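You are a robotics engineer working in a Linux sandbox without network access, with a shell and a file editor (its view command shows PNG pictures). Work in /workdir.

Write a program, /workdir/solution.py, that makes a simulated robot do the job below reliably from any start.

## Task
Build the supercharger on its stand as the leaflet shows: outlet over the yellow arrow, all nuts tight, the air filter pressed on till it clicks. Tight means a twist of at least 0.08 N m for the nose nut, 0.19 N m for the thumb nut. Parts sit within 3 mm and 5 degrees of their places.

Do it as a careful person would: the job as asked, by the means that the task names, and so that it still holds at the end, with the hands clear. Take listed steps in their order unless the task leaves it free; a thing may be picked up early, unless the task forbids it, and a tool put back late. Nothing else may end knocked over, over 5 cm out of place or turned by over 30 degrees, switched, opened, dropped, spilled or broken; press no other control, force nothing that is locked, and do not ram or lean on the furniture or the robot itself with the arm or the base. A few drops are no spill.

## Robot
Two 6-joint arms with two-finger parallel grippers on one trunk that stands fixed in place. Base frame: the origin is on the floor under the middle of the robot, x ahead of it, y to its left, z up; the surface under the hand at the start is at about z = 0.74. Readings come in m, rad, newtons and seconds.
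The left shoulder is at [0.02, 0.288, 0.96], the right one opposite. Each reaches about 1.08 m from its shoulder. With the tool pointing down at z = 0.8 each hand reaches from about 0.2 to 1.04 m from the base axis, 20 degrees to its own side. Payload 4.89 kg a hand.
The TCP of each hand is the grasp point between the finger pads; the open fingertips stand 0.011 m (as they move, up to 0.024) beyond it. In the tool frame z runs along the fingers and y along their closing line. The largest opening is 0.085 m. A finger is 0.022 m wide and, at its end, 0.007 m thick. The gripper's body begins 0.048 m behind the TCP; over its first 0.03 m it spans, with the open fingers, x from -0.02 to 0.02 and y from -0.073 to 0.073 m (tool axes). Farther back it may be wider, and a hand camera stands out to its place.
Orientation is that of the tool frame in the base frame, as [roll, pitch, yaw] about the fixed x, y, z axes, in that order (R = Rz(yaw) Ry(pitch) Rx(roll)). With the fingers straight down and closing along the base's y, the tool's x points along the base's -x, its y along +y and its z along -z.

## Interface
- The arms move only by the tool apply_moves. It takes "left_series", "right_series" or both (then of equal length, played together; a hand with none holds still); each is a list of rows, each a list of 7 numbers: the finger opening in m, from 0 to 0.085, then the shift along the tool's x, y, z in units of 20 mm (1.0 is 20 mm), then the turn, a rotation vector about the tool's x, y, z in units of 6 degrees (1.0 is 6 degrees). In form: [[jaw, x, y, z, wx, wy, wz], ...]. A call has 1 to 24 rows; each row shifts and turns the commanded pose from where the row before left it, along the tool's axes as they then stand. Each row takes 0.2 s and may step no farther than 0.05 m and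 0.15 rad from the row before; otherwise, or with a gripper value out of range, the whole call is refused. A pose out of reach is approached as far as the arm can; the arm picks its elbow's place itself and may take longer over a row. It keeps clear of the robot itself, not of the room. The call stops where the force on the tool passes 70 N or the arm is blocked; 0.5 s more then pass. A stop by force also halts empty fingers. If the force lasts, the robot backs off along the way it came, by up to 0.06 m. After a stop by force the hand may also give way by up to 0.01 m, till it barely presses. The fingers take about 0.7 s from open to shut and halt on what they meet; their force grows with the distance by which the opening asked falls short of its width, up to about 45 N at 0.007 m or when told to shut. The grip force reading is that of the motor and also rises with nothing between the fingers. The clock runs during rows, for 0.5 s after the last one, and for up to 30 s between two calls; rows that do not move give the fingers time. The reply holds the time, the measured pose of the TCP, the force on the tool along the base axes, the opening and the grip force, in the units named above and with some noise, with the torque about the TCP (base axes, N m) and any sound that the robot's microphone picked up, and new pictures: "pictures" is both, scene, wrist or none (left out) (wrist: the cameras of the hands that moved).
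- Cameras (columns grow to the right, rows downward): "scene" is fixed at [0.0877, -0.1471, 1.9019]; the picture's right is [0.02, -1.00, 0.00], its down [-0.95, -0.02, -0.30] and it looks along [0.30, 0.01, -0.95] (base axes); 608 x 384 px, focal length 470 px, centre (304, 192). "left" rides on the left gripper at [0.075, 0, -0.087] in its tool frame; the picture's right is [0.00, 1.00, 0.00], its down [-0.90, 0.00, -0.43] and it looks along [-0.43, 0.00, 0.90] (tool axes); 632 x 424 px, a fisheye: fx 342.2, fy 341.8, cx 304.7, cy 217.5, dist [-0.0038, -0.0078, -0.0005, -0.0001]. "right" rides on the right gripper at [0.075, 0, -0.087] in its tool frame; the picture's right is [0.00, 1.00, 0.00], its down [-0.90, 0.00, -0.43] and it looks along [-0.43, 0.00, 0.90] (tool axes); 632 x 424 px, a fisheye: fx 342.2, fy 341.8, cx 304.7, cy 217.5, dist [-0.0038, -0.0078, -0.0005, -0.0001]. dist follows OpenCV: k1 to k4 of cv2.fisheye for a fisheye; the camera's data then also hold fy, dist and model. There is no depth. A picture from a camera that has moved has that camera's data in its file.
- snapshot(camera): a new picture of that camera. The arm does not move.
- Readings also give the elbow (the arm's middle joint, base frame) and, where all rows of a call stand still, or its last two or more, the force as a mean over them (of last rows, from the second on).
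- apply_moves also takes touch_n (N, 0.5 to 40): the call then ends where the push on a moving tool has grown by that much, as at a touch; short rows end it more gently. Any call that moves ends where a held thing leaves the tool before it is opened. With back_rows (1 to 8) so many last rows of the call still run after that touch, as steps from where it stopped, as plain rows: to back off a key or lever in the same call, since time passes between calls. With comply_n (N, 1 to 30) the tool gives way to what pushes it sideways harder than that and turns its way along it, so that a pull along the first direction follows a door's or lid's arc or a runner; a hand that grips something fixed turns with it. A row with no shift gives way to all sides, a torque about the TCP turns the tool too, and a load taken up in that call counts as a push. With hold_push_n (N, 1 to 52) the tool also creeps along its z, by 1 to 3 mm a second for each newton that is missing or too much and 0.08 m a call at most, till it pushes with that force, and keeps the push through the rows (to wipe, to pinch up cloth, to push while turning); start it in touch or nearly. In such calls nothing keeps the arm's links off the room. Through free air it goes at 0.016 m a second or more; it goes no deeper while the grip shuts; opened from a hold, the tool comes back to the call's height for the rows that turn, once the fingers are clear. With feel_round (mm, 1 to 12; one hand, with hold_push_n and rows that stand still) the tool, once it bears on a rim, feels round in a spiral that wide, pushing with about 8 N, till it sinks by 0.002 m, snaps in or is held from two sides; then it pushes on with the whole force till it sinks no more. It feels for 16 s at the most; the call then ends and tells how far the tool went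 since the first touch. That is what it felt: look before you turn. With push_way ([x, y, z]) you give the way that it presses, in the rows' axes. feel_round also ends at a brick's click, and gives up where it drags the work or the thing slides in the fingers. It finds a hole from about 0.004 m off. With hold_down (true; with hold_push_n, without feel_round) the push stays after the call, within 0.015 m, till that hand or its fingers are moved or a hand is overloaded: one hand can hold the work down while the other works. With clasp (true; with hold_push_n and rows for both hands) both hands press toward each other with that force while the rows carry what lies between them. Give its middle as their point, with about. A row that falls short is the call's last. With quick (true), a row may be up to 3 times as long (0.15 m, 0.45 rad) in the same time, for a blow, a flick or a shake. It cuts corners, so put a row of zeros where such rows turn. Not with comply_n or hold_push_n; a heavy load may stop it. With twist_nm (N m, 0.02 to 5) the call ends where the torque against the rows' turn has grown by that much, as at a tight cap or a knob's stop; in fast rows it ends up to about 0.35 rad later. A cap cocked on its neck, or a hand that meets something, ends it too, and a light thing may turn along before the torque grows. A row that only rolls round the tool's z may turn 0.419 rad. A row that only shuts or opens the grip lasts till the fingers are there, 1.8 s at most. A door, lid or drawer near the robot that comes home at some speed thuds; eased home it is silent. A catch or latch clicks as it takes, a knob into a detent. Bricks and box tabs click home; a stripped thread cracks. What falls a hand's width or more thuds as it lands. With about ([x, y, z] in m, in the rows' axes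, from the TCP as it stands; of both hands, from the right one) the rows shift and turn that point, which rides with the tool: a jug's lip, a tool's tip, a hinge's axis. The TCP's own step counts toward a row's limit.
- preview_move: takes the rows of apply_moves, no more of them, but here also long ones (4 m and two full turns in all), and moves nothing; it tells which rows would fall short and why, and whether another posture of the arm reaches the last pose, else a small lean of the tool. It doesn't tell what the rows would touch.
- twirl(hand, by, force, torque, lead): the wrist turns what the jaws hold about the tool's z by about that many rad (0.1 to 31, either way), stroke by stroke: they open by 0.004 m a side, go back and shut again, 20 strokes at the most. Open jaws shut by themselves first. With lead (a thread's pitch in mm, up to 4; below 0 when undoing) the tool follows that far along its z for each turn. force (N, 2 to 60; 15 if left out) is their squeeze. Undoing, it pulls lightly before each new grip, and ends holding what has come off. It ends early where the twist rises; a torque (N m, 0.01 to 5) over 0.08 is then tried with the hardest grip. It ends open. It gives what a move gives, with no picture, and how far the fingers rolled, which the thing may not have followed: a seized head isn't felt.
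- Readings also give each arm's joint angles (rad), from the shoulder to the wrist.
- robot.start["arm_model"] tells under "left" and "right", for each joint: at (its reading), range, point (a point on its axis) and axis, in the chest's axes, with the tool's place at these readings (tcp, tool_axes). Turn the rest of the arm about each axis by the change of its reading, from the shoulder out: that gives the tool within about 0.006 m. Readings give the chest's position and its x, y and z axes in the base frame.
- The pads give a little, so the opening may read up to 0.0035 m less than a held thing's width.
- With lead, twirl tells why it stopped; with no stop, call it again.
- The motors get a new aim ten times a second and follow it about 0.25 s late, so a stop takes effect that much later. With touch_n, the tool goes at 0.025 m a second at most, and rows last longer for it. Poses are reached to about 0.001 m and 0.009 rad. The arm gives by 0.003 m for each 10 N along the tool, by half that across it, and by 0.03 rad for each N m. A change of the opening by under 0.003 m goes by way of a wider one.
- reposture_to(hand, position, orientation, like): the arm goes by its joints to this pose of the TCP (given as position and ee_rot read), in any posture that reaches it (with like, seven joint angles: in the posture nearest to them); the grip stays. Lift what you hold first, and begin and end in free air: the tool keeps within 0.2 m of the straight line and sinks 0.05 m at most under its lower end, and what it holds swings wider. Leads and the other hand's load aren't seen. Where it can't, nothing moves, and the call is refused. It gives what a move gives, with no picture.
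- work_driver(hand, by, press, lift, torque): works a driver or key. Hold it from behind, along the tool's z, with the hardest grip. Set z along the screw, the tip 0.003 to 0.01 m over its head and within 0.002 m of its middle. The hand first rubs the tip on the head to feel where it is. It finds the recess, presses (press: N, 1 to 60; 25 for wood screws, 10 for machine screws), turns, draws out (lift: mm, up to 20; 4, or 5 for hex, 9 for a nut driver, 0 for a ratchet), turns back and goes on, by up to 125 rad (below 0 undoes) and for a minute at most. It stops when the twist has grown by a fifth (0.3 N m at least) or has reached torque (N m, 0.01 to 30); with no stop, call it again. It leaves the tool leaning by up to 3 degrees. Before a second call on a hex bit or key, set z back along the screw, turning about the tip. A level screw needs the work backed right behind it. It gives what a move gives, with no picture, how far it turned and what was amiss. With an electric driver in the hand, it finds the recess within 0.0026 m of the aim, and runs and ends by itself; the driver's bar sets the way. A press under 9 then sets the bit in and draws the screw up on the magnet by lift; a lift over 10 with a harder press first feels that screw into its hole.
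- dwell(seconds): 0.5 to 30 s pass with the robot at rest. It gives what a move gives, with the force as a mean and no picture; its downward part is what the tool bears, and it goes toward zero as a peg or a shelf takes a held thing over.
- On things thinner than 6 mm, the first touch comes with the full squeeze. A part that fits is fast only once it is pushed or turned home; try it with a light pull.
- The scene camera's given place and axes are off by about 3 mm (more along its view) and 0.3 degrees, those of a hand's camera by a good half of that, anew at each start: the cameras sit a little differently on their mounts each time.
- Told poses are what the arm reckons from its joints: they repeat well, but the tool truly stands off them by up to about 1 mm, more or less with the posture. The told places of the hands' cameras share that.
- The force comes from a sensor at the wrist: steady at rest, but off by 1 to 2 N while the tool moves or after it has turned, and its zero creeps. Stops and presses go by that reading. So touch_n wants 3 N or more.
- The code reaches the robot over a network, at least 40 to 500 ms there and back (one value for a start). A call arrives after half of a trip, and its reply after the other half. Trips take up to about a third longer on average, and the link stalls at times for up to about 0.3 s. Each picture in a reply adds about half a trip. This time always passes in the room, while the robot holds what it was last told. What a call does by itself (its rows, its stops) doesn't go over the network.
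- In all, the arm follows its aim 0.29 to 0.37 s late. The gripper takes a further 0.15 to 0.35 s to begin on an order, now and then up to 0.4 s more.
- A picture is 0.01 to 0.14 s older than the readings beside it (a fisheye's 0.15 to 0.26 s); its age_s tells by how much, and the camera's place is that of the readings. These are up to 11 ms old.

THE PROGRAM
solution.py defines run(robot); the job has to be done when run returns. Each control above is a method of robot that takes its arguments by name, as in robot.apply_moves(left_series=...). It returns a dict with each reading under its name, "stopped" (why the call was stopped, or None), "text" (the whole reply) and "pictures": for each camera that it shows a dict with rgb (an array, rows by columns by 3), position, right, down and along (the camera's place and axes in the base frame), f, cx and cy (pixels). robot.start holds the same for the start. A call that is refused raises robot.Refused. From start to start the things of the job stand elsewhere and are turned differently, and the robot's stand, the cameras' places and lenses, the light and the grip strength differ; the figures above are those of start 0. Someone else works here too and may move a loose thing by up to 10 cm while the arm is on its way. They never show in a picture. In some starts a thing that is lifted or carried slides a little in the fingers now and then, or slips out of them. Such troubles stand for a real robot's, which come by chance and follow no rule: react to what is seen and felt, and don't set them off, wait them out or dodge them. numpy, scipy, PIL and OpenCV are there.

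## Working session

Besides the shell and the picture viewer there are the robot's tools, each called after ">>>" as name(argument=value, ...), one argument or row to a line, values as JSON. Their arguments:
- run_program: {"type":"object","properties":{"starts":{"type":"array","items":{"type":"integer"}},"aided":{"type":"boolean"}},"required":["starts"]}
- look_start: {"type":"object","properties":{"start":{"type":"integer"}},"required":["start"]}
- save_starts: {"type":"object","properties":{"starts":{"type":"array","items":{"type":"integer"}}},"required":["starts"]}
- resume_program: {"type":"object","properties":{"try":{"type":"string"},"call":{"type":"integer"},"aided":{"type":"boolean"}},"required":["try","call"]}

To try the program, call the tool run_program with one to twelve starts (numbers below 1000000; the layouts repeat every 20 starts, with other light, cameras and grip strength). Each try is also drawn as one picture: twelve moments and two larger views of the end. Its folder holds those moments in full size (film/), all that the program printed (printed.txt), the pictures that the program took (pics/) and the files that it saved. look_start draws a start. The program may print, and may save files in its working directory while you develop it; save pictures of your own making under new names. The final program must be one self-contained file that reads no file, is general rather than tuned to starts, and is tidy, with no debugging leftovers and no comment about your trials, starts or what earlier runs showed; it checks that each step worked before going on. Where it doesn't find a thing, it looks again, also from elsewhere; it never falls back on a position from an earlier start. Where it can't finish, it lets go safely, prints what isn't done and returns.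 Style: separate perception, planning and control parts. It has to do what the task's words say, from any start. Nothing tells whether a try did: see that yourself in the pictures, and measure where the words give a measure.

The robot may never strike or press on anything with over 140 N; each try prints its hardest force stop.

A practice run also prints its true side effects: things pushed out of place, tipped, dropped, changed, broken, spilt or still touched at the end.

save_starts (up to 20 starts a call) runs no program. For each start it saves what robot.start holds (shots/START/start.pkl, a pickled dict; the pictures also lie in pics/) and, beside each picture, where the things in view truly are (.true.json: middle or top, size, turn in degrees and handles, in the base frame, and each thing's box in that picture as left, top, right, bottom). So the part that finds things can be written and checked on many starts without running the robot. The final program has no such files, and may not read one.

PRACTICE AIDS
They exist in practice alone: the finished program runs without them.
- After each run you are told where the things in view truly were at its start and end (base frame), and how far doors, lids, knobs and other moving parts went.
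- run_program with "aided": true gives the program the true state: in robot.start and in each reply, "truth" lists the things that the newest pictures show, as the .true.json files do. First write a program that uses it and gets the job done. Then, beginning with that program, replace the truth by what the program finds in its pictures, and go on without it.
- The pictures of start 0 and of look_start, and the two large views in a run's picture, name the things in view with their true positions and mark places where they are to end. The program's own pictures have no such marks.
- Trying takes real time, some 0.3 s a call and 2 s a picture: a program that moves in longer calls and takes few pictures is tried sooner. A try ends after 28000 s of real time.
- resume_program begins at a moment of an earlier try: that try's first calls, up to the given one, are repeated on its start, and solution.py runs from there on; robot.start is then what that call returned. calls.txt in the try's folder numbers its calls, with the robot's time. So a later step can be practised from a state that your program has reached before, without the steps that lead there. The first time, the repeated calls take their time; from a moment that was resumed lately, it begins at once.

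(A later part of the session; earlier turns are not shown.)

```bash
cd /workdir && cat src/60_job*
```

```text
# ======================================================================
# The job
# ======================================================================

STEEP_LOOK = 13 * DEG       # how far off the upright the camera sees its target
SLANT_LOOK = 30 * DEG


@dataclass
class Hold:
    """A part in a hand."""
    arm: Arm
    part: Part
    width: float
    grip: Frame        # the part in the tool's frame
    seen: Fit          # the same, as the hand's camera last saw it

    @property
    def load(self):
        return self.grip.to_world(self.part.kind.shape.shell(5 * MM)[0])

    @property
    def frame(self):
        return self.arm.frame.carry(self.grip)


class Job:
    TRIES = 10
    LOOKOUT_Z = 1.06

    def __init__(self, robot):
        self.robot = robot
        self.arms = {side: Arm(robot, side) for side in ("right", "left")}
        self.reaches = {side: arm.reach for side, arm in self.arms.items()}
        self.arm = self.bench = None
        self.steps = list(LEAFLET_STEPS)
        self.lookout_yaws = itertools.cycle([0.0, 50 * DEG, -50 * DEG])
        self.doubts = []

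    # ----- getting about

    def park(self, arm):
        rest = Pose(np.array([0.40, np.copysign(0.50, arm.reach.base[1]), 1.12]), 0.0)
        if self.bench:
            arm.travel(rest, Room(self.bench))
        else:
            arm.move(arm.pose.at(max(arm.pose.p[2], self.LOOKOUT_Z)))
            arm.go(rest, swing=True)

    def use(self, side):
        """Only one arm is over the bench at a time."""
        if self.arm and self.arm.side != side:
            self.park(self.arm)
        self.arm = self.arms[side]
        return self.arm

    def look_at(self, target, z, yaw=None, slant=STEEP_LOOK):
        """A list with a picture of the target, or an empty one if there is no place to look from."""
        room = Room(self.bench)
        for rise in (0, 0.03, 0.06, 0.09):
            pose = self.arm.reach.vantage(target, z + rise, yaw, slant)
            if pose and room.for_arm(self.arm.reach, pose, WIDEST) > 15 * MM:
                self.arm.jaws = WIDEST
                self.arm.travel(pose, room)
                return [self.arm.look()]
        return []

    # ----- taking stock

    def locate_stand(self):
        """Looks for the stand with the scene camera, and failing that with each hand's."""
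        stand = find_stand([View(self.robot.snapshot(camera="scene")["pictures"]["scene"])])
        for arm in self.arms.values():
            if not stand:
                arm.go(Pose(np.array([0.55, arm.reach.base[1] / 3, 1.15]), 0.0, 15 * DEG), swing=True)
                stand = find_stand([arm.look()])
                self.park(arm)
        if not stand:
            raise Setback("the stand is not to be seen")
        return stand

    def look_over_half(self, yaw=0.0):
        outward = np.sign(self.arm.reach.base[1])
        return [view for ahead, aside in ((0.15, 0.30), (-0.13, 0.26))
                for view in self.look_at(self.bench.stand.origin + (ahead, outward * aside, 0), self.LOOKOUT_Z, yaw)]

    def survey_side(self, arm):
        """Looks over one half of the bench, and learns this arm's camera on the stand."""
        middle, wide = self.bench.stand.origin, self.look_over_half()
        bearing = arm.reach.bearing(middle)
        close = self.look_at(middle, self.LOOKOUT_Z, bearing + wrap(45 * DEG - bearing, 90 * DEG))
        for roll in (0, -2.1, 2.1):
            arm.travel(Pose(middle + 0.19 * UP, bearing + roll), Room(self.bench))
            close.append(arm.look())
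        fit = calibrate(self.bench.stand, close)
        arm.mount, arm.stand, self.bench.stand = fit.mount, fit.frame, fit.frame
        return [view.remounted(arm.mount) for view in wide + close]

    def survey(self):
        for arm in self.arms.values():
            self.park(arm)
        self.bench = Bench(self.locate_stand())
        views = [view for side in self.arms for view in self.survey_side(self.use(side))]
        wide = [view for view in views if view.tool.origin[2] > self.LOOKOUT_Z - 0.02]
        self.bench.find_outline(wide)
        self.bench.find_leaflet(wide)
        self.bench.take_stock(views, self.bench.stand.origin, Bench.RANGE)

    def look_round(self, target, z, yaw=0.0):
        """Pictures of a target from two sides."""
        return [view for turn in (-1, 1)
                for view in self.look_at(target, z, self.arm.reach.bearing(target) + yaw + turn, SLANT_LOOK)]

    def look_for(self, kind):
        """Looks for a lost part: round the hand first, then all over the bench, from new angles each time."""
        bench, yaw = self.bench, next(self.lookout_yaws)
        near = at_height(self.arm.frame.origin, bench.top)
        views = self.look_round(near, bench.top + 0.24, yaw)
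        bench.take_stock(views, near, 0.2, toppled=True, least=bench.PLAIN)
        self.inspect(kind)
        if bench.missing(kind):
            for side in sorted(self.arms, key=lambda side: side != self.arm.side):
                self.use(side)
                views += self.look_over_half(yaw) + self.look_at(bench.stand.origin, self.LOOKOUT_Z, yaw, SLANT_LOOK)
            bench.take_stock(views, bench.stand.origin, bench.RANGE, toppled=True)
            self.inspect(kind)

    def inspect(self, kind):
        """Has a close look at each part of a kind that may not rest as it is thought to."""
        for part in [part for part in self.bench.loose if part.kind is kind and not part.sure]:
            handy = min(self.arms.values(), key=lambda arm: gap(part.middle, arm.reach.base) - 0.3 * (arm is self.arm))
            self.use(handy.side)
            views = self.look_round(part.middle, part.middle[2] + 0.12, next(self.lookout_yaws) / 2)
            self.bench.reconsider(part, views)

    def keep_track(self, kind):
        """Makes sure of where all the parts of a kind are."""
        self.inspect(kind)
        if self.bench.missing(kind):
            self.look_for(kind)

    # ----- picking

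    def choose(self, parts, seat):
        """The best plan that the robot can also carry out."""
        for _, plan in itertools.islice(ranked_plans(self.bench, self.reaches, parts, seat, self.arm.side), 200):
            before, home = hover(plan.part, plan.pick, plan.width), plan.home
            over = home.shifted(seat.way_out * (seat.stroke + 0.02))
            z = max(before.p[2], over.p[2])
            if self.use(plan.side).can_reach([before.at(z), plan.pick, plan.pick.at(z), over.at(z), home]):
                return plan
        raise NoWay("there is no way to take it to its place")

    def candidates(self, seat):
        """The parts that could go to a seat; one that is stuck on it comes first."""
        self.keep_track(seat.kind)
        parts = [part for part in self.bench.loose if part.kind is seat.kind]
        if not parts:
            raise Setback("it is not to be seen")
        return [part for part in parts if gap(part.middle, seat.frame.origin) < 5 * MM] or parts

    def approach(self, parts, seat):
        """Has a close look at the handiest of the parts, and plans its move."""
        plan = self.choose(parts, seat)
        middle, yaw, slant = plan.part.middle, plan.pick.yaw, STEEP_LOOK
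        if plan.part.kind is SPACER and plan.part.frame.upright:
            yaw, slant = yaw + np.copysign(90 * DEG, wrap(self.arm.reach.bearing(middle) - yaw)), SLANT_LOOK
        views = self.look_at(middle, max(self.bench.top + 0.19, plan.pick.p[2] + 0.08), yaw, slant)
        for view in views:
            self.bench.review(view, plan.part)
        if plan.part not in self.bench.loose:
            self.bench.balked.append(plan.pick)
            raise Setback("it is no longer where it was")
        return self.choose([plan.part], seat), views

    def pick(self, plan, earlier_views):
        arm, part, width = self.arm, plan.part, plan.width
        part.sure = False
        arm.jaws = arm.spread = min(width + SPARE, WIDEST)
        arm.travel(hover(part, plan.pick, width), Room(self.bench))
        seen = self.bench.check(part, arm.look(), *earlier_views)
        if not seen:
            raise Setback("it is no longer where it was")
        pick, part.frame = Pose.nearest(seen.frame.carry(part.frame.relative(plan.pick.frame))), seen.frame
        if room_round(self.bench, part, lowest_tip(pick, width)).for_hand(pick, arm.jaws) < 1.5 * MM:
            raise Setback("there is too little room for the fingers")
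        arm.settle(hover(part, pick, width))
        if not arm.feel(pick, 5, stride=5 * MM):
            arm.settle(pick)
        elif np.linalg.norm(arm.frame.origin - pick.p) > 3 * MM:
            raise Setback("the fingers met something on the way in")
        if not arm.shut_on(width):
            self.bench.forget([part])
            raise Setback("the fingers did not get hold of it")
        view = arm.look()
        held = pinched(part, view)
        self.bench.loose.remove(part)
        arm.heard.clear()
        return Hold(arm, part, width, view.tool.relative(centred(held, view.tool)),
                    seen_grip(part.kind, view.tool.relative(held.frame), view))

    @staticmethod
    def check_grip(hold):
        """Follows the part if it has slid in the fingers."""
        kind, view = hold.part.kind, hold.arm.look()
        now = seen_grip(kind, hold.seen.frame, view, hold.seen.support)
        if now.support > 0.45 and has_slid(kind, hold.seen.frame, now.frame, view):
            hold.grip, hold.seen = now.frame.carry(hold.seen.frame.relative(hold.grip)), now

    # ----- fitting

    def carry(self, hold, seat, place):
        """Brings the part to just short of its seat; gives the pose in which it will be home."""
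        arm, ahead = hold.arm, seat.way_out * (seat.stroke + 20 * MM)
        if arm.feel(arm.pose.shifted(0.03 * UP), 30, 5 * MM):
            raise Setback("it does not come free")
        arm.travel(tool_pose(place, hold.grip).shifted(ahead), Room(self.bench), hold.load)
        self.check_grip(hold)
        home = tool_pose(place, hold.grip)
        arm.settle(home.shifted(seat.way_out * (seat.stroke + 5 * MM)))
        return home

    @staticmethod
    def slide_on(arm, seat, home, end):
        """Feels the part along its way in, to so far short of home; gives how far short it stays."""
        def short(point):
            return float((point - home.p) @ seat.way_out)

        legs = (seat.stroke - 16 * MM, 2 * MM), (end + 5 * MM, 5 * MM)      # how far in, and in what strides
        start, searches = arm.pose, 0
        for _ in range(16):
            before, aimed = short(arm.frame.origin), short(arm.pose.p)
            way, stride = next((leg for leg in legs if end < leg[0] < min(before, aimed) - 2 * MM), (end, 2 * MM))
            beyond = 3 * MM * (way <= seat.lead)
            touched = arm.feel(start.shifted(seat.way_out * (way - beyond - short(start.p))), 8, stride)
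            now = short(arm.frame.origin)
            if now < end + 2 * MM and (touched or way == end):
                break
            if (touched or way == end) and before - now < MM:
                if searches == 2 or searches and now < end + 5 * MM:
                    break
                arm.feel_round(-seat.way_out)
                searches += 1
                if np.linalg.norm(np.cross(arm.frame.origin - home.p, seat.way_out)) > 7 * MM:
                    break
            start = arm.give_way(seat.way_out) if touched else arm.pose
        return short(arm.frame.origin)

    @staticmethod
    def press(arm, seat, force):
        """Pushes a part on along its way with that force, and eases off again."""
        arm.feel(arm.pose.shifted(-seat.way_out * 0.02), force, MM)
        arm.move(arm.pose.shifted(arm.force @ seat.way_out * 0.15 * MM * seat.way_out))

    def click_on(self, arm, seat):
        for force in (15, 25, 35):
            if not arm.clicked:
                self.press(arm, seat, force)
        if not arm.clicked and not arm.feel(arm.pose.shifted(seat.way_out * 5 * MM), 5, MM):
            raise Setback("it did not click on")

    @staticmethod
    def stand_up(hold, seat, home):
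        """Brings a leaning hand upright round a nut that rests on its thread; gives the new home pose."""
        arm = hold.arm
        upright = pinch(seat.frame.origin + seat.kind.hold * UP, home.yaw, 0.0, hold.width)
        if abs(home.tilt) < 3 * DEG or not arm.reach.allows(upright, upright.shifted(0.04 * UP)):
            return home
        arm.set_jaws(hold.width + 8 * MM)
        arm.go(upright.shifted(seat.lead * UP))
        return upright

    def screw(self, hold, seat, home):
        """Runs a nut down and tightens it; gives the twist that it took."""
        arm, axis = hold.arm, seat.frame.origin
        arc = turning_arc(arm.reach, room_at(self.bench, seat, None), arm.pose, axis, hold.width + 8 * MM)
        crank = Crank(arm, axis, hold.width, arc, home.p[2])
        crank.turn(2 * np.pi * (seat.lead / PITCH + 0.3))
        twist, margin = 0.0, 0.04
        for _ in range(14):
            was_down, twist = twist > 0.7 * seat.twist, max(twist, crank.tighten(seat.twist + 0.09))
            if twist > seat.twist + margin or "crack" in arm.heard:
                break
            # Pads that slip on a nut that is down still drive it on by its corners in long, hard strokes.
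            crank.turn(5.0 if was_down else 2.0, hard=was_down)
            margin -= 0.02 * was_down
        return twist

    def fit(self, hold, seat, place):
        """Takes a held part home, and makes it fast if it is a nut or clicks on."""
        arm, name = hold.arm, seat.kind.name
        home = self.carry(hold, seat, place)
        end = max(shortfall(seat, home, hold.width), seat.lead)
        if isinstance(seat, Spare):
            arm.feel(home.shifted((end - MM) * UP), 5)
            return
        short = self.slide_on(arm, seat, home, end)
        if seat.push == "click" and arm.clicked:
            return
        guided = end + 10 * MM if seat.kind.symmetry else seat.stroke - 8 * MM
        if short > max(end + 3 * MM, guided * seat.by_weight):
            raise Setback("it would not go on")
        if short > end + 3 * MM:
            arm.feel(home.shifted(short * seat.way_out), 8)
        if seat.push == "click":
            self.click_on(arm, seat)
        elif seat.push:
            self.press(arm, seat, 15)
        elif seat.lead:
            twist = self.screw(hold, seat, self.stand_up(hold, seat, home))
            if twist < seat.twist or "crack" in arm.heard:
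                self.doubts.append(f"a {name} is not tight: it took {twist:.2f} N m")

    def put_back(self, hold, seat):
        """Draws a part off its seat and sets it down where it came from."""
        arm, rest = hold.arm, tool_pose(hold.part.frame, hold.grip)
        if gap(arm.frame.origin, rest.p) > 0.01:
            off = seat.stroke + 0.035 - (hold.frame.origin - seat.frame.origin) @ seat.way_out
            if off > 0 and np.hypot(*seat.frame.to_local(hold.frame.origin)[:2]) < 0.015:
                arm.feel(arm.pose.shifted(seat.way_out * off), 25, 5 * MM)
                self.check_grip(hold)
                rest = tool_pose(hold.part.frame, hold.grip)
            arm.travel(rest.shifted(0.05 * UP), Room(self.bench), hold.load)
        arm.feel(rest.shifted(-2 * MM * UP), 5, 4 * MM)
        self.bench.loose.append(hold.part)

    def height_on_seat(self, seat, place):
        """How far from home a part sits on its seat, by eye and from other sides too if need be; None if not there."""
        kind, middle, yaw = seat.kind, Part(seat.kind, place).middle, self.arm.pose.yaw
        views = [self.arm.look()]
        for turn in (100 * DEG, -100 * DEG, None):
            support, off = self.bench.seating(kind, place, seat.way_out, views)
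            if support > 0.6 and off < 4 * MM:
                return 0.0
            views += self.look_at(middle, middle[2] + 0.08, yaw + turn, SLANT_LOOK) if turn else []
        higher, more, way = max((*self.bench.seating(kind, place.shifted(way * seat.way_out), seat.way_out, views), way)
                                for way in np.arange(3 * MM, seat.stroke + 8 * MM, 5 * MM))
        return way + more if higher > 0.65 and (higher > support + 0.15 or off > 4 * MM) else None

    def confirm(self, seat, place, fitted):
        """Makes sure that a part that was fitted, or else was dropped over its seat, is home."""
        kind, height = seat.kind, self.height_on_seat(seat, place)
        if height is None:
            self.look_for(kind)
            if not fitted or not self.bench.missing(kind):
                raise Setback("it fell off")
        elif height < 4 * MM and (fitted or seat.by_weight):
            return
        elif not (fitted and seat.lead):
            self.bench.loose.append(Part(kind, place.shifted(height * seat.way_out)))
            raise Setback("it stuck on its way in")
        self.doubts.append(f"a {kind.name} could not be seen at its place")

    def transfer(self, parts, step):
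        """Takes one of the parts to a seat that is given from the stand; gives that part at its new place."""
        plan, views = self.approach(parts, step.on(self.bench.stand))
        arm, fitted = self.arm, True
        seat, place = step.on(arm.stand), arm.stand.carry(self.bench.stand.relative(plan.place))
        self.bench.balked += [plan.pick, plan.home]
        hold = self.pick(plan, views)
        try:
            self.fit(hold, seat, place)
        except Setback:
            if not arm.empty:
                self.put_back(hold, seat)
                raise
            if gap(hold.frame.origin, place.origin) > 0.05:
                raise
            fitted = False
        arm.let_go()
        if not isinstance(seat, Spare):
            self.confirm(seat, place, fitted)
        del self.bench.balked[-2:]
        return Part(seat.kind, plan.place, sure=not isinstance(seat, Spare))

    def recover(self, kind, setback):
        print(f"{kind.name}: {setback}")
        with suppress(Setback):
            self.arm.let_go()

    def set_aside(self, parts):
        """Takes one of the parts to a free place; if they offer no hold at all, they are looked for anew."""
        spare = spare_seat(self.bench, parts)
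        for tipping in (True, False):
            with suppress(NoWay):
                self.bench.loose.append(self.transfer(parts, replace(spare, tipping=tipping)))
                return
        self.bench.forget(parts)
        raise Setback("it offers no hold")

    def clear_stand(self):
        """Sets aside the parts that stand on the stand's own plate, where they would soon be boxed in."""
        bench = self.bench
        for kind in dict.fromkeys(part.kind for part in bench.loose if bench.on_stand(part)):
            for _ in range(self.TRIES):
                try:
                    self.keep_track(kind)
                    parts = [part for part in bench.loose if part.kind is kind and bench.on_stand(part)]
                    if not parts:
                        break
                    self.set_aside(parts)
                except Setback as setback:
                    self.recover(kind, setback)

    def try_step(self, step):
        """Fits a part, or else brings one to where it can be picked for that; tells whether the step is done."""
        parts = self.candidates(step.on(self.bench.stand))
        try:
            self.bench.seated.append(self.transfer(parts, step))
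            return True
        except NoWay:
            self.set_aside(parts)
            return False

    def do_step(self, step):
        earlier_doubts = len(self.doubts)
        for _ in range(self.TRIES):
            del self.doubts[earlier_doubts:]
            try:
                if self.try_step(step):
                    return
            except Setback as setback:
                self.recover(step.kind, setback)
        raise Setback(f"the {step.kind.name} could not be fitted")

    def build(self):
        try:
            self.survey()
            self.clear_stand()
            while self.steps:
                self.do_step(self.steps[0])
                self.steps.pop(0)
            print("All the steps of the leaflet were carried out.")
        except Setback as setback:
            print(f"Stopped: {setback}. Not done: {', '.join(step.kind.name for step in self.steps)}.")
        for doubt in self.doubts:
            print(f"Not sure of this: {doubt}.")
        if self.arm:
            with suppress(Setback):
                self.park(self.arm)


def run(robot):
    Job(robot).build()
```

```bash
cd /workdir && cat src/40_plan.py
```

```text
# ======================================================================
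# Planning
# ======================================================================

class Reach:
    """Closed-form kinematics of one arm in its elbow-up posture."""
    ROLL_LIMIT = 2.85
    NEAREST_WRIST = 0.17
    LIMB_RADIUS = 0.06

    def __init__(self, model, chest):
        point, axis = np.array(model["point"]), np.array(model["axis"])
        self.base = point[0] + chest
        self.upper_arm, self.forearm = np.linalg.norm(np.cross(point[[3, 4]] - point[[1, 3]], axis[1]), axis=1)
        self.offset = float((point[5] - point[0]) @ axis[1])
        self.wrist_link = abs(float((point[6] - point[5]) @ axis[5]))
        self.tool_link = abs(float((np.array(model["tcp"]) - point[5]) @ axis[6]))
        self.stretches = np.array([self.NEAREST_WRIST, self.upper_arm + self.forearm - 8 * MM])

    def wrist(self, pose):
        """Heading of the arm's plane, and the wrist's last two joints as seen from the arm's base."""
        along = pose.frame.axes[:, 2]
        last = pose.p - self.tool_link * along - self.base
        radius = max(np.hypot(*last[:2]), abs(self.offset) + 1e-6)
        bearing = np.arctan2(last[1], last[0]) - np.arcsin(self.offset / radius)
        return bearing, last - self.wrist_link * unit(np.cross(along, heading(bearing + np.pi / 2))), last

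    def solve(self, pose):
        """Heading of the arm's plane, distance of the wrist from the shoulder, roll of the tool."""
        bearing, wrist, last = self.wrist(pose)
        x_axis, _, z_axis = pose.frame.axes.T
        roll = np.arctan2(np.cross(last - wrist, -x_axis) @ z_axis, (last - wrist) @ -x_axis)
        return bearing, float(np.hypot(wrist @ heading(bearing), wrist[2])), float(roll)

    def limbs(self, pose):
        """Points along the middle of the wrist and the forearm."""
        bearing, wrist, last = self.wrist(pose)
        cuff = wrist - self.offset * heading(bearing + np.pi / 2)
        stretch = np.linalg.norm(cuff)
        cosine = (self.upper_arm ** 2 + stretch ** 2 - self.forearm ** 2) / (2 * self.upper_arm * stretch)
        rise = np.arctan2(cuff[2], cuff @ heading(bearing)) + np.arccos(np.clip(cosine, -1, 1))
        elbow = self.upper_arm * (np.cos(rise) * heading(bearing) + np.sin(rise) * UP)
        links = np.linspace(last, wrist, 4), np.linspace(wrist, cuff, 5), np.linspace(cuff, elbow, 12)
        return self.base + np.vstack(links)

    def allows(self, *poses):
        for pose in poses:
            _, stretch, roll = self.solve(pose)
            if not self.stretches[0] < stretch < self.stretches[1] or abs(roll) > self.ROLL_LIMIT:
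                return False
        return True

    def bearing(self, point):
        return self.solve(Pose(point, 0.0))[0]

    def unwound_yaw(self, pose):
        """The pose's yaw, counted so that going from one to another keeps the wrist off its stop."""
        bearing, _, roll = self.solve(pose)
        return bearing - roll + wrap(pose.yaw - bearing + roll)

    def within(self, pose):
        """A pose drawn in or pushed out on the level, as far as it takes to be in reach."""
        bearing, wrist, _ = self.wrist(pose)
        out, limits = wrist @ heading(bearing), np.sqrt(np.maximum(self.stretches ** 2 - wrist[2] ** 2, 0))
        return pose.shifted((np.clip(out, *limits) - out) * heading(bearing))

    def between(self, a, b, share, swing):
        """A pose on the way from a to b: on the straight line, or swinging round the arm's base within reach."""
        p = a.p + share * (b.p - a.p)
        if swing:
            ends = [complex(*(end.p - self.base)[:2]) for end in (a, b)]
            radius = abs(ends[0]) + share * (abs(ends[1]) - abs(ends[0]))
            angle = np.angle(ends[0]) + share * np.angle(ends[1] / ends[0])
            p = at_height(self.base + radius * heading(angle), p[2])
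        yaw = (1 - share) * self.unwound_yaw(a) + share * self.unwound_yaw(b)
        pose = Pose(p, yaw, a.tilt + share * (b.tilt - a.tilt))
        return self.within(pose) if swing else pose

    def vantage(self, target, z, yaw, slant):
        """A pose at that height from which the hand's camera has the target so far off the tool's axis, or None."""
        for yaw in ([] if yaw is None else [yaw]) + [self.bearing(target)]:
            for tilt in sorted(np.arange(-25, 56, 5) * DEG, key=abs):
                camera = Pose(np.zeros(3), yaw, tilt).frame.to_world(CAMERA)
                ahead = (z + camera[2] - target[2]) * np.tan(tilt + slant)
                pose = Pose(at_height(target - camera - ahead * heading(yaw), z), yaw, tilt)
                if self.allows(pose):
                    return pose
        return None


class Room:
    """How much room there is round the things on the bench."""
    AMPLE = 20 * MM

    def __init__(self, bench, but=None, keep=lambda points: slice(None)):
        things = [(STAND, bench.stand), (RACK, bench.rack), (LEAFLET, bench.leaflet)]
        things += [(part.kind.shape, part.frame) for part in bench.loose + bench.seated if part is not but]
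        points = np.vstack([frame.to_world(shape.shell(8 * MM if shape is LEAFLET else 3 * MM)[0])
                            for shape, frame in things if frame])
        self.tree, self.bench = cKDTree(points[keep(points)]), bench

    def around(self, points, radius=0.0):
        return min(self.AMPLE, self.tree.query(points, distance_upper_bound=self.AMPLE + radius)[0].min() - radius)

    def for_hand(self, pose, opening):
        points = pose.frame.to_world(hand_points(round(opening / MM)))
        body = points[np.linalg.norm(points - pose.p, axis=1) > 0.08]
        return min(self.around(points), body[:, 2].min() - self.bench.top)

    def for_limbs(self, reach, pose):
        limbs = reach.limbs(pose)
        return min(self.around(limbs, reach.LIMB_RADIUS), limbs[:, 2].min() - reach.LIMB_RADIUS - self.bench.top)

    def for_arm(self, reach, pose, opening):
        """The room round hand and limbs. Nothing is known beside the bench, so the wrist must stay within its span."""
        if not self.bench.spans(reach.limbs(pose)[:9]):
            return 0.0
        return min(self.for_hand(pose, opening), self.for_limbs(reach, pose))

    def height_across(self, reach, a, b, body):
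        """The lowest height at which the arm, with the points of hand and load, swings from a to b well clear."""
        turn = abs(reach.unwound_yaw(a) - reach.unwound_yaw(b))
        z = max(a.p[2], b.p[2])
        swept = [reach.between(a.at(z), b.at(z), share, True)
                 for share in np.linspace(0, 1, 3 + int(gap(a.p, b.p) / 0.02 + turn / 0.2))]
        rise = max(0.0, self.bench.top + 0.085 - min(pose.frame.to_world(body)[:, 2].min() for pose in swept))
        while rise < 0.3 and any(min(self.around(pose.frame.to_world(body)), self.for_limbs(reach, pose)) < 0.012
                                 for pose in (pose.shifted(rise * UP) for pose in swept)):
            rise += 0.01
        return z + rise


@dataclass(frozen=True, eq=False)
class Seat:
    """Where a part belongs. It comes in against the z axis of the frame."""
    kind: Kind
    frame: Frame
    stroke: float          # how far from home it first meets what it goes on or into
    sill: float = 0.0      # the fingertips must stay so far over its foot
    lead: float = 0.0      # for a nut: how far from home its thread takes
    twist: float = 0.0     # for a nut: the twist that counts as tight, in N m
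    push: str = ""         # for a part that is pushed home: "press" or "click"
    LEEWAY = 4 * MM        # the least room that a plan leaves round the hand

    @property
    def way_out(self):
        return self.frame.axes[:, 2]

    @property
    def by_weight(self):
        """Whether the part goes home and stays there by its own weight."""
        return not self.lead and not self.push

    def on(self, stand):
        return replace(self, frame=stand.carry(self.frame))

    @cached_property
    def choices(self):
        """All ways of sitting there that are equally good."""
        return [self.frame.carry(turn).carry(flip) for turn in turns(self.kind.symmetry or 24)
                for flip in [Frame()] + [Frame(UP * self.kind.height, HEADFIRST)] * self.kind.reversible]

    def holds(self, part):
        """Grasps for taking a part there, with their costs. A short part that is on its side is stood up first."""
        return [(0.0, *grasp) for grasp in grasps(part) if part.frame.upright or part.kind.height > 40 * MM]

    def places(self, plan):
        """Where a part that is picked that way may end, with the costs."""
        return [(0.0, place) for place in self.choices]


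@dataclass(frozen=True, eq=False)
class Spare(Seat):
    """Free places on the bench, where a part is set down as it was, or else tipped toward the way it has to be."""
    spots: tuple = ()      # in the seat's frame, the best first
    tipping: bool = False
    LEEWAY = 2.5 * MM

    def holds(self, part):
        return [(cost, pick, width) for cost, some in ((0.0, grasps(part)), (3.0, makeshift_grasps(part)))
                for pick, width in some if not self.tipping or tips_toward_use(part, pick)]

    def places(self, plan):
        rest = resting(self.kind, tipped(plan.part, plan.pick) if self.tipping else plan.part.frame.axes)
        return [(0.5 * rank, self.frame.carry(turn.shifted(spot)).carry(rest))
                for rank, spot in enumerate(self.spots) for turn in turns(12)]


def seat_for(kind, height, meets, at=(0, 0, 0), yaw=0.0, sill=0, lead=0, **fastening):
    """An upright Seat, from heights over the bench in millimetres."""
    return Seat(kind, Frame(mm(*at) + mm(0, 0, height), rot_z(yaw)), *mm(meets - height, sill, lead), **fastening)


# The seats are given from the stand, whose yellow arrow points along its -y.
LEAFLET_STEPS = [
    seat_for(ROTOR, 2, 26),
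    seat_for(STATOR, 20, 146),
    seat_for(JACKET, 23, 146),
    *[seat_for(SPACER, 26, 144, stud) for stud in STUDS],
    seat_for(PLATE, 81, 146),
    seat_for(BEARING, 87, 146, sill=13.5),
    seat_for(SEAL, 89, 146),
    seat_for(COLLAR, 99, 146, sill=7.5),
    seat_for(WHEEL, 109, 146),
    seat_for(NOSE_NUT, 135.5, 146, lead=6.3, twist=0.08),
    seat_for(VOLUTE, 89, 155, yaw=-90 * DEG),
    *[seat_for(THUMB_NUT, 124.5, 144, stud, lead=6.5, twist=0.19) for stud in STUDS],
    Seat(COUPLER, Frame(mm(-46.5, -74.8, 108), rot_z(-90 * DEG) @ LYING), 36 * MM, push="press"),
    seat_for(FILTER, 147, 159, push="click")]

PITCH = 1 * MM
SPARE = 12 * MM         # the jaws open so much wider than a part
STEEPEST = 52 * DEG


def pinch(point, yaw, tilt, width):
    """The pose in which pads that are shut to a width have their lowest corner level with a point between them."""
    inset = PAD_HALF_WIDTH * (1 - 0.8 * min(abs(tilt) / (45 * DEG), 1))
    tips = (point + np.sign(tilt) * (PAD_HALF_WIDTH * np.cos(tilt) - inset) * heading(yaw)
            + PAD_HALF_WIDTH * abs(np.sin(tilt)) * UP)
    pose = Pose(tips, yaw, tilt)
    return pose.shifted(-fingertip(width) * pose.frame.axes[:, 2])


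def lowest_tip(pose, width):
    return pose.p[2] - fingertip(width) * np.cos(pose.tilt) - PAD_HALF_WIDTH * abs(np.sin(pose.tilt))


def hold_points(part):
    """Where the fingertips go on a part, and the width between the pads there."""
    kind, axis = part.kind, part.frame.axes[:, 2]
    if part.frame.upright:
        width = kind.width if kind.reversible or axis[2] > 0 else 2 * kind.radius
        return [part.middle + (kind.hold - kind.height / 2) * UP], width
    offsets = {side * max(kind.hold + 3 * MM - kind.height / 2, 0) for side in (1, -1)[:1 + kind.reversible]}
    return [part.middle + offset * axis - min(kind.radius - 1.5 * MM, 10 * MM) * UP for offset in offsets], kind.width


def headings(part):
    """The yaws in which the pads face the round side of a part."""
    if part.frame.upright:
        return part.frame.yaw + np.arange(0, 360, 15) * DEG
    return np.arctan2(part.frame.axes[1, 2], part.frame.axes[0, 2]) + np.array([0, np.pi])


def grasps(part):
    """Poses in which the fingers can shut on a part, each with the width between them."""
    points, width = hold_points(part)
    tilts = (0, 8, 16, 24, 34, 45) if part.frame.upright else (0, 15, 30, 39, 45, 51)
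    return [(pinch(point, yaw, tilt * DEG, width), width)
            for tilt in sorted({*tilts, *np.negative(tilts)}) for yaw in headings(part) for point in points]


def makeshift_grasps(part):
    """Grasps that are only good for getting a part out of a tight spot: shallow, off centre or by its ends."""
    kind, (points, width) = part.kind, hold_points(part)
    depth = part.middle[2] + (kind.height / 2 - 5 * MM if part.frame.upright else -1.2 * MM) - points[0][2]
    narrows = part.frame.upright and (kind.tapers if part.frame.axes[2, 2] > 0 else not kind.reversible)
    rises = {0.0, 0.0 if narrows else float(np.clip(depth, 0, 9 * MM))}
    ways = [(point, yaw, width) for point in points for yaw in headings(part)]
    if not part.frame.upright and kind.height + SPARE < WIDEST:
        ways += [(at_height(part.middle, points[0][2]), yaw + 90 * DEG, kind.height) for yaw in headings(part)]
    return [(pinch(point + rise * UP + aside * heading(yaw), yaw, tilt * DEG, width), width)
            for point, yaw, width in ways for rise in rises for aside in mm(-7, 0, 7)
            for tilt in ((0, -16, 16) if part.frame.upright else (0, -16, 16, -34, 34))]


def tipped(part, pick):
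    """The axes of a part after a quarter turn, in which the hand goes from leaning one way to leaning the other."""
    line, along = pick.frame.axes.T[1:]
    return Rotation.from_rotvec(np.copysign(90 * DEG, np.cross(along, -UP) @ line) * line).as_matrix() @ part.frame.axes


def tips_toward_use(part, pick):
    """Whether a grasp can tip a part a quarter turn nearer to the way in which it is best picked for its seat."""
    def quarters_off(axes):
        rise = round(axes[2, 2])
        return abs(rise) if part.kind in (ROTOR, COUPLER) else 1 - (abs(rise) if part.kind.reversible else rise)

    return abs(pick.tilt) > 90 * DEG - STEEPEST and quarters_off(tipped(part, pick)) < quarters_off(part.frame.axes)


def hover(part, pick, width):
    """The pose just short of the part from which the fingers go straight in."""
    top = part.middle[2] + (part.kind.height / 2 if part.frame.upright else part.kind.radius)
    return pick.shifted(-pick.frame.axes[:, 2] * (top + 0.015 - lowest_tip(pick, width)) / np.cos(pick.tilt))


def tool_pose(place, grip):
    """The pose of the tool that brings a part held with that grip to a place."""
    pose = Pose.nearest(place.carry(grip.inverse))
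    return pose.shifted(place.origin - pose.frame.to_world(grip.origin))


def shortfall(seat, home, width):
    """How far short of home the hand must let go, to keep its tips over the sill and its palm off the post."""
    if not seat.frame.upright:
        return 0.0
    foot = seat.frame.origin[2]
    return max(0.0, foot + seat.sill - lowest_tip(home, width), foot + seat.stroke + 3 * MM - PALM - home.p[2])


@dataclass(frozen=True)
class Plan:
    side: str
    part: Part
    pick: Pose
    width: float
    place: Frame = None     # which of the seat's choices the part takes

    @property
    def home(self):
        return tool_pose(self.place, self.pick.frame.relative(self.part.frame))


class Planner:
    """Ways for either arm to take a part to a seat."""

    def __init__(self, bench, reaches, part, seat):
        self.reaches, self.part, self.seat, self.balked = reaches, part, seat, bench.balked
        self.at_pick = lru_cache(maxsize=None)(lambda level: room_round(bench, part, level))
        self.at_seat = room_at(bench, seat, part)
        self.seat_costs, self.onward_costs = {}, {}

    def posture_cost(self, side, pick):
        reach = self.reaches[side]
        return 3 * abs(pick.tilt) + 0.15 * abs(reach.solve(pick)[2]) + 4 * abs(self.part.middle[1] - reach.base[1])

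    def crowding_cost(self, plan, room, poses):
        """The cost of having little room in these poses, and of trying again where the first one came to nothing."""
        least = min(room.for_arm(self.reaches[plan.side], pose, plan.width + SPARE) for pose in poses)
        balks = sum(poses[0].frame.distance_to(pose.frame) < 0.025 for pose in self.balked)
        return np.inf if least < self.seat.LEEWAY else 4 * (1 - least / Room.AMPLE) ** 3 + 2 * balks

    def pick_cost(self, plan):
        poses = plan.pick, hover(plan.part, plan.pick, plan.width)
        if not self.reaches[plan.side].allows(*poses, plan.pick.shifted(0.1 * UP)):
            return np.inf
        return self.crowding_cost(plan, self.at_pick(round(lowest_tip(plan.pick, plan.width), 4)), poses)

    def seat_cost(self, plan):
        seat, reach = self.seat, self.reaches[plan.side]
        tool = plan.place.carry(self.part.frame.relative(plan.pick.frame))
        if abs(tool.axes[2, 1]) > 0.03 or -tool.axes[2, 2] < np.cos(STEEPEST):
            return np.inf
        home = Pose.nearest(tool)
        key = (plan.side, *np.round([*home.p * 500, *heading(home.yaw) * 20, home.tilt * 20]))
        if key not in self.seat_costs:
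            short = shortfall(seat, home, plan.width)
            ends = [home.shifted(seat.way_out * way) for way in (short, seat.stroke + 0.02)]
            swings = [ends[0].swung(angle, seat.frame.origin) for angle in (-0.8, 0.8) if seat.lead]
            self.seat_costs[key] = np.inf if not reach.allows(*ends, *swings) else (
                self.crowding_cost(plan, self.at_seat, ends) + 0.15 * abs(reach.solve(home)[2]) + 30 * short)
        return self.seat_costs[key]

    def onward_cost(self, plan):
        """For a part that is left on its side: the cost of the grasp with which it can be stood up from there."""
        left = Part(self.part.kind, plan.place)
        if left.frame.upright or left.kind is COUPLER:
            return 0.0
        key = tuple(np.round([*left.middle * 100, *left.frame.axes[:, 2] * 10]))
        if key not in self.onward_costs:
            self.onward_costs[key] = min(
                self.pick_cost(Plan(side, left, pick, width)) for pick, width in grasps(left) for side in self.reaches
                if np.isclose(abs(pick.tilt), 45 * DEG) and (left.kind.reversible or tipped(left, pick)[2, 2] > 0))
        return self.onward_costs[key]

    def plans(self, side_in_use):
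        """Yields whole plans with their costs, the cheapest first; each cost is worked out only when its turn comes."""
        order, stages = itertools.count(), [self.pick_cost, self.seat_cost, self.onward_cost]
        queue = [(cost + self.posture_cost(side, pick) + 0.4 * (side != side_in_use), next(order), 0,
                  Plan(side, self.part, pick, width))
                 for cost, pick, width in self.seat.holds(self.part) for side in self.reaches]
        heapq.heapify(queue)
        while queue:
            cost, _, stage, plan = heapq.heappop(queue)
            if stage == len(stages):
                yield cost, plan
                continue
            cost += stages[stage](plan)
            if np.isfinite(cost):
                for more, place in [(0.0, plan.place)] if plan.place else self.seat.places(plan):
                    heapq.heappush(queue, (cost + more, next(order), stage + 1, replace(plan, place=place)))


def room_round(bench, part, level):
    """The room for a hand that picks a part with its fingertips at a level, leaving out what is under them."""
    return Room(bench, part, lambda points: points[:, 2] > level - MM)


def room_at(bench, seat, part):
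    """The room for a hand at a seat, leaving out what is under its fingertips or between them."""
    sill = seat.frame.origin[2] + max(seat.sill, seat.kind.hold) - MM if seat.frame.upright else bench.top
    return Room(bench, part, lambda points: (points[:, 2] > sill)
                & (np.hypot(*seat.frame.to_local(points)[:, :2].T) > seat.kind.width / 2))


def ranked_plans(bench, reaches, parts, seat, side_in_use):
    planners = [Planner(bench, reaches, part, seat).plans(side_in_use) for part in parts]
    return heapq.merge(*planners, key=lambda item: item[0])


def spare_seat(bench, parts):
    """Places near the stand with room all round, to which one of the parts can be taken; given from the stand."""
    spots = bench.spots(0.02, bench.stand.origin, 0.35)
    inside = np.all([bench.outline.find_simplex((spots + 0.1 * heading(a))[:, :2]) >= 0 for a in QUARTERS], axis=0)
    spots = spots[inside & (spots[:, 2] == bench.top)]
    tree = Room(bench, parts[0] if len(parts) == 1 else None).tree
    room = np.minimum(tree.query(spots + 0.02 * UP)[0], tree.query(spots + 0.15 * UP)[0] - 0.06)
    merit = np.minimum(room, 0.08) - 0.1 * np.linalg.norm(spots - bench.stand.origin, axis=1)
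    best = []
    for _ in range(8):
        best.append(bench.stand.to_local(spots[merit.argmax()]))
        merit[np.linalg.norm(spots - spots[merit.argmax()], axis=1) < 0.07] -= 1
    return Spare(parts[0].kind, Frame(best[0]), 0.0, sill=MM, spots=tuple(best - best[0]))


def turning_arc(reach, room, pose, axis, opening):
    """How far a hand on a nut can swing back, and on, about the nut's axis."""
    def farthest(step):
        angle = 0.0
        while abs(angle) < 2 * np.pi:
            swung = pose.swung(angle + step, axis)
            if not reach.allows(swung) or room.for_arm(reach, swung, opening) < Seat.LEEWAY:
                break
            angle += step
        return angle

    return farthest(0.1), farthest(-0.1)
```

```bash
cd /workdir && cat src/30_bench.py
```

```text
@dataclass(eq=False)
class Part:
    kind: Kind
    frame: Frame
    merit: float = 1.0     # how well the pictures showed it there
    sure: bool = True      # false after a fall or a mishap, till it has had a close look

    @property
    def middle(self):
        return self.frame.to_world(UP * self.kind.height / 2)

    @property
    def solids(self):
        return self.kind.shape.placed(self.frame)


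def turns(count, span=2 * np.pi):
    return [Frame(axes=rot_z(span * i / count)) for i in range(count)]


def resting(kind, axes):
    """The frame of a part that rests with these axes, with its middle over the origin."""
    middle = UP * (kind.height / 2 if abs(axes[2, 2]) > 0.9 else kind.radius)
    return Frame(middle - axes[:, 2] * kind.height / 2, axes)


def rests(kind, toppled):
    """The ways in which a part is laid out, or may come to rest after a fall, each as a list of its turns."""
    if kind.symmetry:
        return [turns(24 // kind.symmetry, 2 * np.pi / kind.symmetry)]
    lying = [turn.carry(resting(kind, LYING)) for turn in (turns(10, np.pi) if kind.reversible else turns(20))]
    choices = (([Frame()], kind is not ROTOR and (toppled or kind is not COUPLER)),
               (lying, kind is not WHEEL and (toppled or kind in (SPACER, COUPLER))),
               ([resting(kind, HEADFIRST)], toppled and kind in (THUMB_NUT, FILTER)))
    return [ways for ways, possible in choices if possible]


def swivels(part):
    """The other ways in which a lying part would show much the same colours: end for end, or turned a little."""
    angles = np.arange(-18, 19, 6) * DEG if part.kind is ROTOR else [] if part.kind.reversible else [np.pi]
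    pivot = part.frame.to_world(painted_middle(part.kind.shape))
    return [Part(part.kind, part.frame.turned(rot_z(angle), pivot)) for angle in angles]


def drab(shape):
    """Whether a shape is plain grey, like many other things."""
    return set(swatches(shape, 0.0)[0]) == {"grey"}


def measure(part, views, reaches=(6, 3, 2)):
    """A resting part at the place where its edges fit the pictures, with the merit of that sighting."""
    kind, look = part.kind, part.kind.look(part.frame)
    views = [view for view in views if view.shows(part.middle)] or views
    turn = 0.1 if kind.symmetry or not part.frame.upright else 0
    rise, pitch = (4 * MM, 0.08) if kind is ROTOR and turn else (0, 0)      # it is long enough to lie across things
    along = rot_z(np.arctan2(part.frame.axes[1, 2], part.frame.axes[0, 2]))
    fit = fit_edges(look, part.frame, views, [4 * MM, 4 * MM, rise, 0, pitch, turn], reaches=reaches, axes=along)
    colour = likeness(look, fit.frame.origin[None], fit.frame.axes, views)[0]
    return Part(kind, fit.frame, colour * fit.support * (0.55 if drab(look) else 1))


def centred(part, tool):
    """The frame of a part once the pads have pushed it to midway between them."""
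    return part.frame.shifted(-tool.axes[:, 1] * tool.to_local(part.middle)[1])


def pinched(part, view):
    """A resting part as the hand's camera shows it once the pads have shut on it, which may have turned it a little."""
    turn = 0.05 if part.kind.symmetry or not part.frame.upright else 0
    spread = [0.3 * MM, MM, 0, 0, 0, turn]
    fit = fit_edges(part.kind.look(part.frame), centred(part, view.tool), [view], spread, axes=rot_z(view.tool.yaw))
    return Part(part.kind, fit.frame)


def edge_length(shape, frame, view):
    """How much edge a shape has in a picture, in no particular unit; seen end on, it has little to be judged by."""
    points, tangents = shape.edges(frame.to_local(view.eye))
    here, ahead = (view.project(frame.to_world(points + way * tangents)) for way in (0, MM))
    return np.linalg.norm(ahead - here, axis=1).sum()


def seen_grip(kind, grip, view, usual=0.0):
    """How a part sits in the hand by one picture, given how it sat last and the support that its edges had then.

    A picture hardly tells how far off a thing is, so a slide is taken to go downward unless that fits badly.
    """
    level, last = rot_z(view.tool.yaw), view.tool.carry(grip)

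    def refit(guess):
        fit = fit_edges(kind.shape, guess, [view], [*mm(0.5, 0.5, 3), 0, 0.04, 0], reaches=(7, 4, 2), axes=level)
        return replace(fit, support=fit.support * min(edge_length(kind.shape, fit.frame, view) / whole, 1))

    fit = fit_edges(kind.shape, last, [view], [*mm(0.2, 0.3, 2), 0, 0.005, 0], reaches=(4, 3, 2), axes=level)
    if fit.support < 0.78 * usual:
        pads, whole = view.tool.to_world(mm(0, 0, 10)), edge_length(kind.shape, last, view)
        fits = [refit(last.turned(level @ rot_y(angle) @ level.T, pads).shifted(-slide * UP))
                for angle in np.arange(-3, 4) * 5 * DEG for slide in mm(0, 5, 10, 16)]
        best = max(fits, key=lambda fit: fit.support - 8 * last.distance_to(fit.frame))
        fit = best if best.support > fit.support + 0.12 else fit
    return replace(fit, frame=view.tool.relative(fit.frame))


def has_slid(kind, before, after, view):
    """Whether two grips differ plainly; a shift along the line of sight may be no more than a change of gloss."""
    points = kind.shape.shell(5 * MM)[0]
    then, now = (view.project(view.tool.carry(grip).to_world(points)) for grip in (before, after))
    return before.distance_to(after) > 1.5 * MM and np.linalg.norm(now - then, axis=1).mean() > 2.5


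def calibrate(stand, views):
    """The stand's true place and how one hand's camera sits on its mount, from several of its pictures."""
    stand = climb(STAND, stand, views, 8 * MM, 3 * DEG)[1]
    return fit_edges(STAND, stand, views, [5 * MM, 5 * MM, 0.1 * MM, 0, 0, 0.05], [2 * MM] * 3 + [0.003] * 3,
                     reaches=(8, 5, 3, 2, 2))


def find_stand(views):
    """The stand's rough place, or None."""
    spots = grid(np.arange(0.25, 1.1, 0.02), np.arange(-0.6, 0.6, 0.02), [BENCH_TOP])
    found = search(STAND, turns(24), spots, 0.02, views, 3)
    return found[0][1] if found and found[0][0] > 0.25 else None


class Bench:
    """What is known of the things on the bench."""
    BELIEVED = 0.16        # the least merit of a sighting that is the best on the whole bench
    PLAIN = 0.3            # and of one that was only compared with its surroundings
    RANGE = 0.56           # how far from the stand parts are looked for

    def __init__(self, stand):
        self.stand = stand
        self.outline = self.rack = self.leaflet = self.cradle = None
        self.loose, self.seated = [], []
        self.refuted = []      # sightings that a closer look did not bear out
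        self.balked = []       # poses in which a move came to nothing

    @property
    def top(self):
        return self.stand.origin[2]

    def missing(self, kind):
        return kind.count - sum(part.kind is kind for part in self.loose + self.seated)

    def spans(self, points):
        """Whether all the points are over the bench top or in front of it."""
        if self.outline is None:
            return True
        low, high = self.outline.min_bound, self.outline.max_bound
        return bool((points[:, :2] < high).all() and (points[:, 1] > low[1]).all())

    def on_stand(self, part):
        return abs(self.stand.to_local(part.middle)[:2]).max() < STAND.solids[0].bounds[1, 0] + part.kind.radius

    @property
    def fixtures(self):
        return STAND.placed(self.stand) + (RACK.placed(self.rack) if self.rack else [])

    def known_solids(self, but=None):
        """The leaflet and all the parts that were found."""
        solids = LEAFLET.placed(self.leaflet) if self.leaflet else []
        return solids + [solid for part in self.loose + self.seated if part is not but for solid in part.solids]

    def twins(self, part):
        """The solids of the other parts of its kind."""
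        return [solid for other in self.loose + self.seated if other.kind is part.kind and other is not part
                for solid in other.solids]

    def in_front_of(self, part, eye):
        """The solids that may hide some of a part from the eye."""
        far_side = gap(part.middle, eye) + part.kind.radius
        return [solid for solid in self.fixtures + self.known_solids(but=part)
                if np.hypot(*(solid.frame.to_world(solid.hull) - eye)[:, :2].T).min() < far_side]

    def floor(self, spots):
        height = np.full(len(spots), self.top)
        for frame, shape in ((self.stand, STAND), (self.rack, RACK)):
            if frame:
                low, high = shape.solids[0].bounds
                local = frame.to_local(spots)[:, :2]
                height[((local > low[:2]) & (local < high[:2])).all(1)] += high[2]
        return height

    def spots(self, step, near, within, radius=0.0):
        """Places where a thing of that radius could rest, each at the height of what it would rest on."""
        spots = grid(*[near[i] + np.arange(-within, within + step / 2, step) for i in (0, 1)], [self.top])
        spots = spots[(np.hypot(*(spots - near)[:, :2].T) <= within) & (self.outline.find_simplex(spots[:, :2]) >= 0)
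                      & (np.hypot(*(spots - self.stand.origin)[:, :2].T) > 0.04 + 1.2 * radius)]
        if self.leaflet:
            local = self.leaflet.to_local(spots)
            spots = spots[(local[:, 0] < 0) | (abs(local[:, 1]) > 0.21)]
        spots[:, 2] = self.floor(spots)
        return spots

    def perches(self, step, near, within, radius):
        """Places where a dropped part may stay on the assembly: across the bare housing, or on the back plate."""
        seated = {part.kind for part in self.seated}
        if not seated:
            levels, inner, outer = mm(20, 26), 0.0, 0.075
        elif PLATE in seated and VOLUTE not in seated:
            levels, inner, outer = mm(89), 0.018 + radius, 0.056
        else:
            return np.empty((0, 3))
        spots = self.stand.origin + grid(*[np.arange(-outer, outer + step, step)] * 2, levels)
        out, off = (np.hypot(*(spots - middle)[:, :2].T) for middle in (self.stand.origin, near))
        return spots[(out >= inner) & (out <= outer) & (off <= within)]

    def find_outline(self, views):
        """The bench top is the largest patch that all pictures show in its colour."""
        ticks = [self.stand.origin[i] + np.arange(-0.7, 0.7, 0.01) for i in (0, 1)]
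        cells = grid(*ticks, [self.top]).reshape(len(ticks[0]), -1, 3)
        pixels = [view.project(cells) for view in views]
        bare = sum(view.paint("bench", p) * view.sees(p, self.top) for view, p in zip(views, pixels))
        seen = sum(view.sees(p, self.top) for view, p in zip(views, pixels))
        patch = cv2.morphologyEx((bare > 0.7 * seen + 0.1).astype(np.uint8), cv2.MORPH_OPEN, np.ones((3, 3)))
        _, labels, stats, _ = cv2.connectedComponentsWithStats(patch)
        large = 1 + np.flatnonzero(stats[1:, cv2.CC_STAT_AREA] > 0.2 * stats[1:, cv2.CC_STAT_AREA].max())
        middle, size, angle = cv2.minAreaRect(cells[np.isin(labels, large), :2].astype(np.float32))
        self.outline = Delaunay(cv2.boxPoints((middle, (size[0] + 0.02, size[1] + 0.02), angle)))

    def find_leaflet(self, views):
        facing_robot = [Frame(axes=rot_z(angle * DEG)) for angle in range(-40, 41, 8)]
        found = search(LEAFLET_FOOT, facing_robot, self.spots(0.02, self.stand.origin, 0.45), 0.02, views, 3)
        if found and found[0][0] > 0.3:
            spread = [10 * MM, 10 * MM, 0, 0, 0, 0.05]
            self.leaflet = fit_edges(LEAFLET, found[0][1], views, spread, reaches=(12, 6, 3)).frame

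    def find_rack(self, views, near, within):
        """The rack, and the rotor that stands in it. A known rack is only given up for one with a plain rotor."""
        spots = self.spots(0.012, near, within) * [1, 1, 0] + self.top * UP
        places = [frame for _, frame in search(FULL_RACK, turns(24), spots, 0.012, views, 3)]
        fits = [fit_edges(FULL_RACK, frame, views, [*mm(5, 5), 0, 0, 0, 0.1], reaches=(7, 4, 2)) for frame in places]
        best = max(fits, key=lambda fit: fit.support, default=None)
        if best and best.support > 0.45:
            rotor = Part(ROTOR, best.frame.carry(ROTOR_IN_RACK))
            filled = measure(rotor, views, (2,)).merit > (self.PLAIN if self.rack else self.BELIEVED)
            self.rack = best.frame if filled or not self.rack else self.rack
            self.loose += [rotor] * bool(filled)

    def sightings(self, kind, views, near, within, toppled):
        """Candidates for parts of a kind, the best first."""
        step = float(np.clip(0.7 * kind.radius, 5 * MM, 15 * MM))
        spots = self.spots(step, near, within, kind.radius)
        if kind is COUPLER:
            spots[:, 2] += CRADLE * (np.hypot(*(spots - self.cradle)[:, :2].T) < 0.02 if self.cradle is not None else 1)
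        if toppled:
            spots = np.vstack([spots, self.perches(step, near, within, kind.radius)])
        found = []
        for ways in rests(kind, toppled):
            look = kind.look(ways[0])
            clear = [view.without(self.fixtures) for view in views] if drab(look) else views
            found += [measure(Part(kind, frame), clear)
                      for _, frame in search(look, ways, spots, step, clear, self.missing(kind) + 2)]
        found += [measure(other, views) for part in found if not part.frame.upright for other in swivels(part)]
        return sorted(found, key=lambda part: (
            any(other.kind is kind and gap(other.middle, part.middle) < 0.01 for other in self.refuted), -part.merit))

    def take_stock(self, views, near, within, toppled=False, least=BELIEVED):
        """Looks in the pictures for the parts that are missing; what is found is blotted out for the next ones."""
        if self.missing(ROTOR):
            self.find_rack(views, near, within)
        views = [view.without(self.known_solids()).behind(self.fixtures) for view in views]
        for kind in filter(self.missing, PLAINEST_FIRST):
            bright = [] if kind is SPACER else STAND.placed(self.stand)[1:]
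            for part in self.sightings(kind, [view.without(bright) for view in views], near, within, toppled):
                if self.missing(kind) and measure(part, views, (2,)).merit > least:
                    self.loose.append(replace(part, sure=not toppled))
                    views = [view.without(part.solids) for view in views]
                    if kind is COUPLER and self.cradle is None:
                        self.cradle = part.middle

    def search_assembly(self, kind, views):
        """Looks for a missing part on top of what has been built."""
        loose, seated = ([solid for part in parts for solid in part.solids] for parts in (self.loose, self.seated))
        views = [view.without(loose).behind(self.fixtures + seated) for view in views]
        self.loose += [replace(part, sure=False) for part in self.sightings(kind, views, self.stand.origin, 0.075, True)
                       if part.merit > self.PLAIN and part.middle[2] - part.kind.radius > self.top + 0.015][:1]

    def forget(self, parts):
        self.refuted += parts
        self.loose[:] = [part for part in self.loose if part not in parts]

    def reconsider(self, part, views):
        """Settles from close pictures where and how a part rests, or forgets it if they do not show it."""
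        others = self.twins(part) + [solid for other in self.loose if other is not part for solid in other.solids]
        views = [view.without(others).behind(self.in_front_of(part, view.eye)) for view in views]
        self.loose.remove(part)
        best = measure(part, views) if views else part
        for _ in range(2):
            near = best.middle
            best = max([best] + self.sightings(part.kind, views, near, 0.03, True), key=lambda seen: seen.merit)
            if gap(best.middle, near) < 0.015:
                break
        (self.loose if best.merit > self.BELIEVED else self.refuted).append(replace(best, sure=True))

    def check(self, part, *views):
        """The part as all the pictures show it, or None if the first one does not show it near its place."""
        views = [view.without(self.twins(part)).behind(self.in_front_of(part, view.eye)) for view in views]
        look, around = part.kind.look(part.frame), grid(*[np.arange(-12, 13, 2)] * 2, [0]) * MM
        guesses = [part.frame] + [frame for view in views
                                  for _, frame in search(look, [part.frame], around, 2 * MM, [view], 2)]
        found, both = (max((measure(Part(part.kind, frame), some, (4, 3, 2)) for frame in guesses),
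                           key=lambda seen: seen.merit * np.interp(gap(seen.middle, part.middle), mm(4, 12), [1, 0.55]))
                       for some in (views[:1], views))
        if found.merit < self.BELIEVED * np.interp(gap(found.middle, part.middle), mm(3, 6), [0.25, 0.75]):
            return None
        return both if both.merit > 0.7 * found.merit else found

    def seating(self, kind, place, way_out, views):
        """How well the pictures show a part at a place on the stand, and how far it stands off along the way out."""
        assembly = Shape(*STAND.placed(self.stand), *[solid for part in self.seated for solid in part.solids])
        shape = Shape(*kind.shape.solids, among=assembly.placed(place.inverse))
        axes = Rotation.align_vectors([way_out], [UP])[0].as_matrix()
        fit = fit_edges(shape, place, views, [0.3 * MM, 0.3 * MM, 2 * MM, 0, 0, 0], reaches=(4, 3, 2), axes=axes)
        return fit.support, float((fit.frame.origin - place.origin) @ way_out)

    def review(self, view, target):
        """Checks a part and its neighbours against a new picture, and follows those that were moved."""
        around = target.middle
        neighbours = [part for part in self.loose if gap(part.middle, around) < 0.14 and view.shows(part.middle)]
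        doubted = [part for part in {target, *neighbours} if not self.check(part, view)]
        self.forget(doubted)
        if doubted:
            self.take_stock([view], around, 0.22, least=self.PLAIN)
        self.loose += [part for part in doubted if part is not target and self.missing(part.kind)]
```

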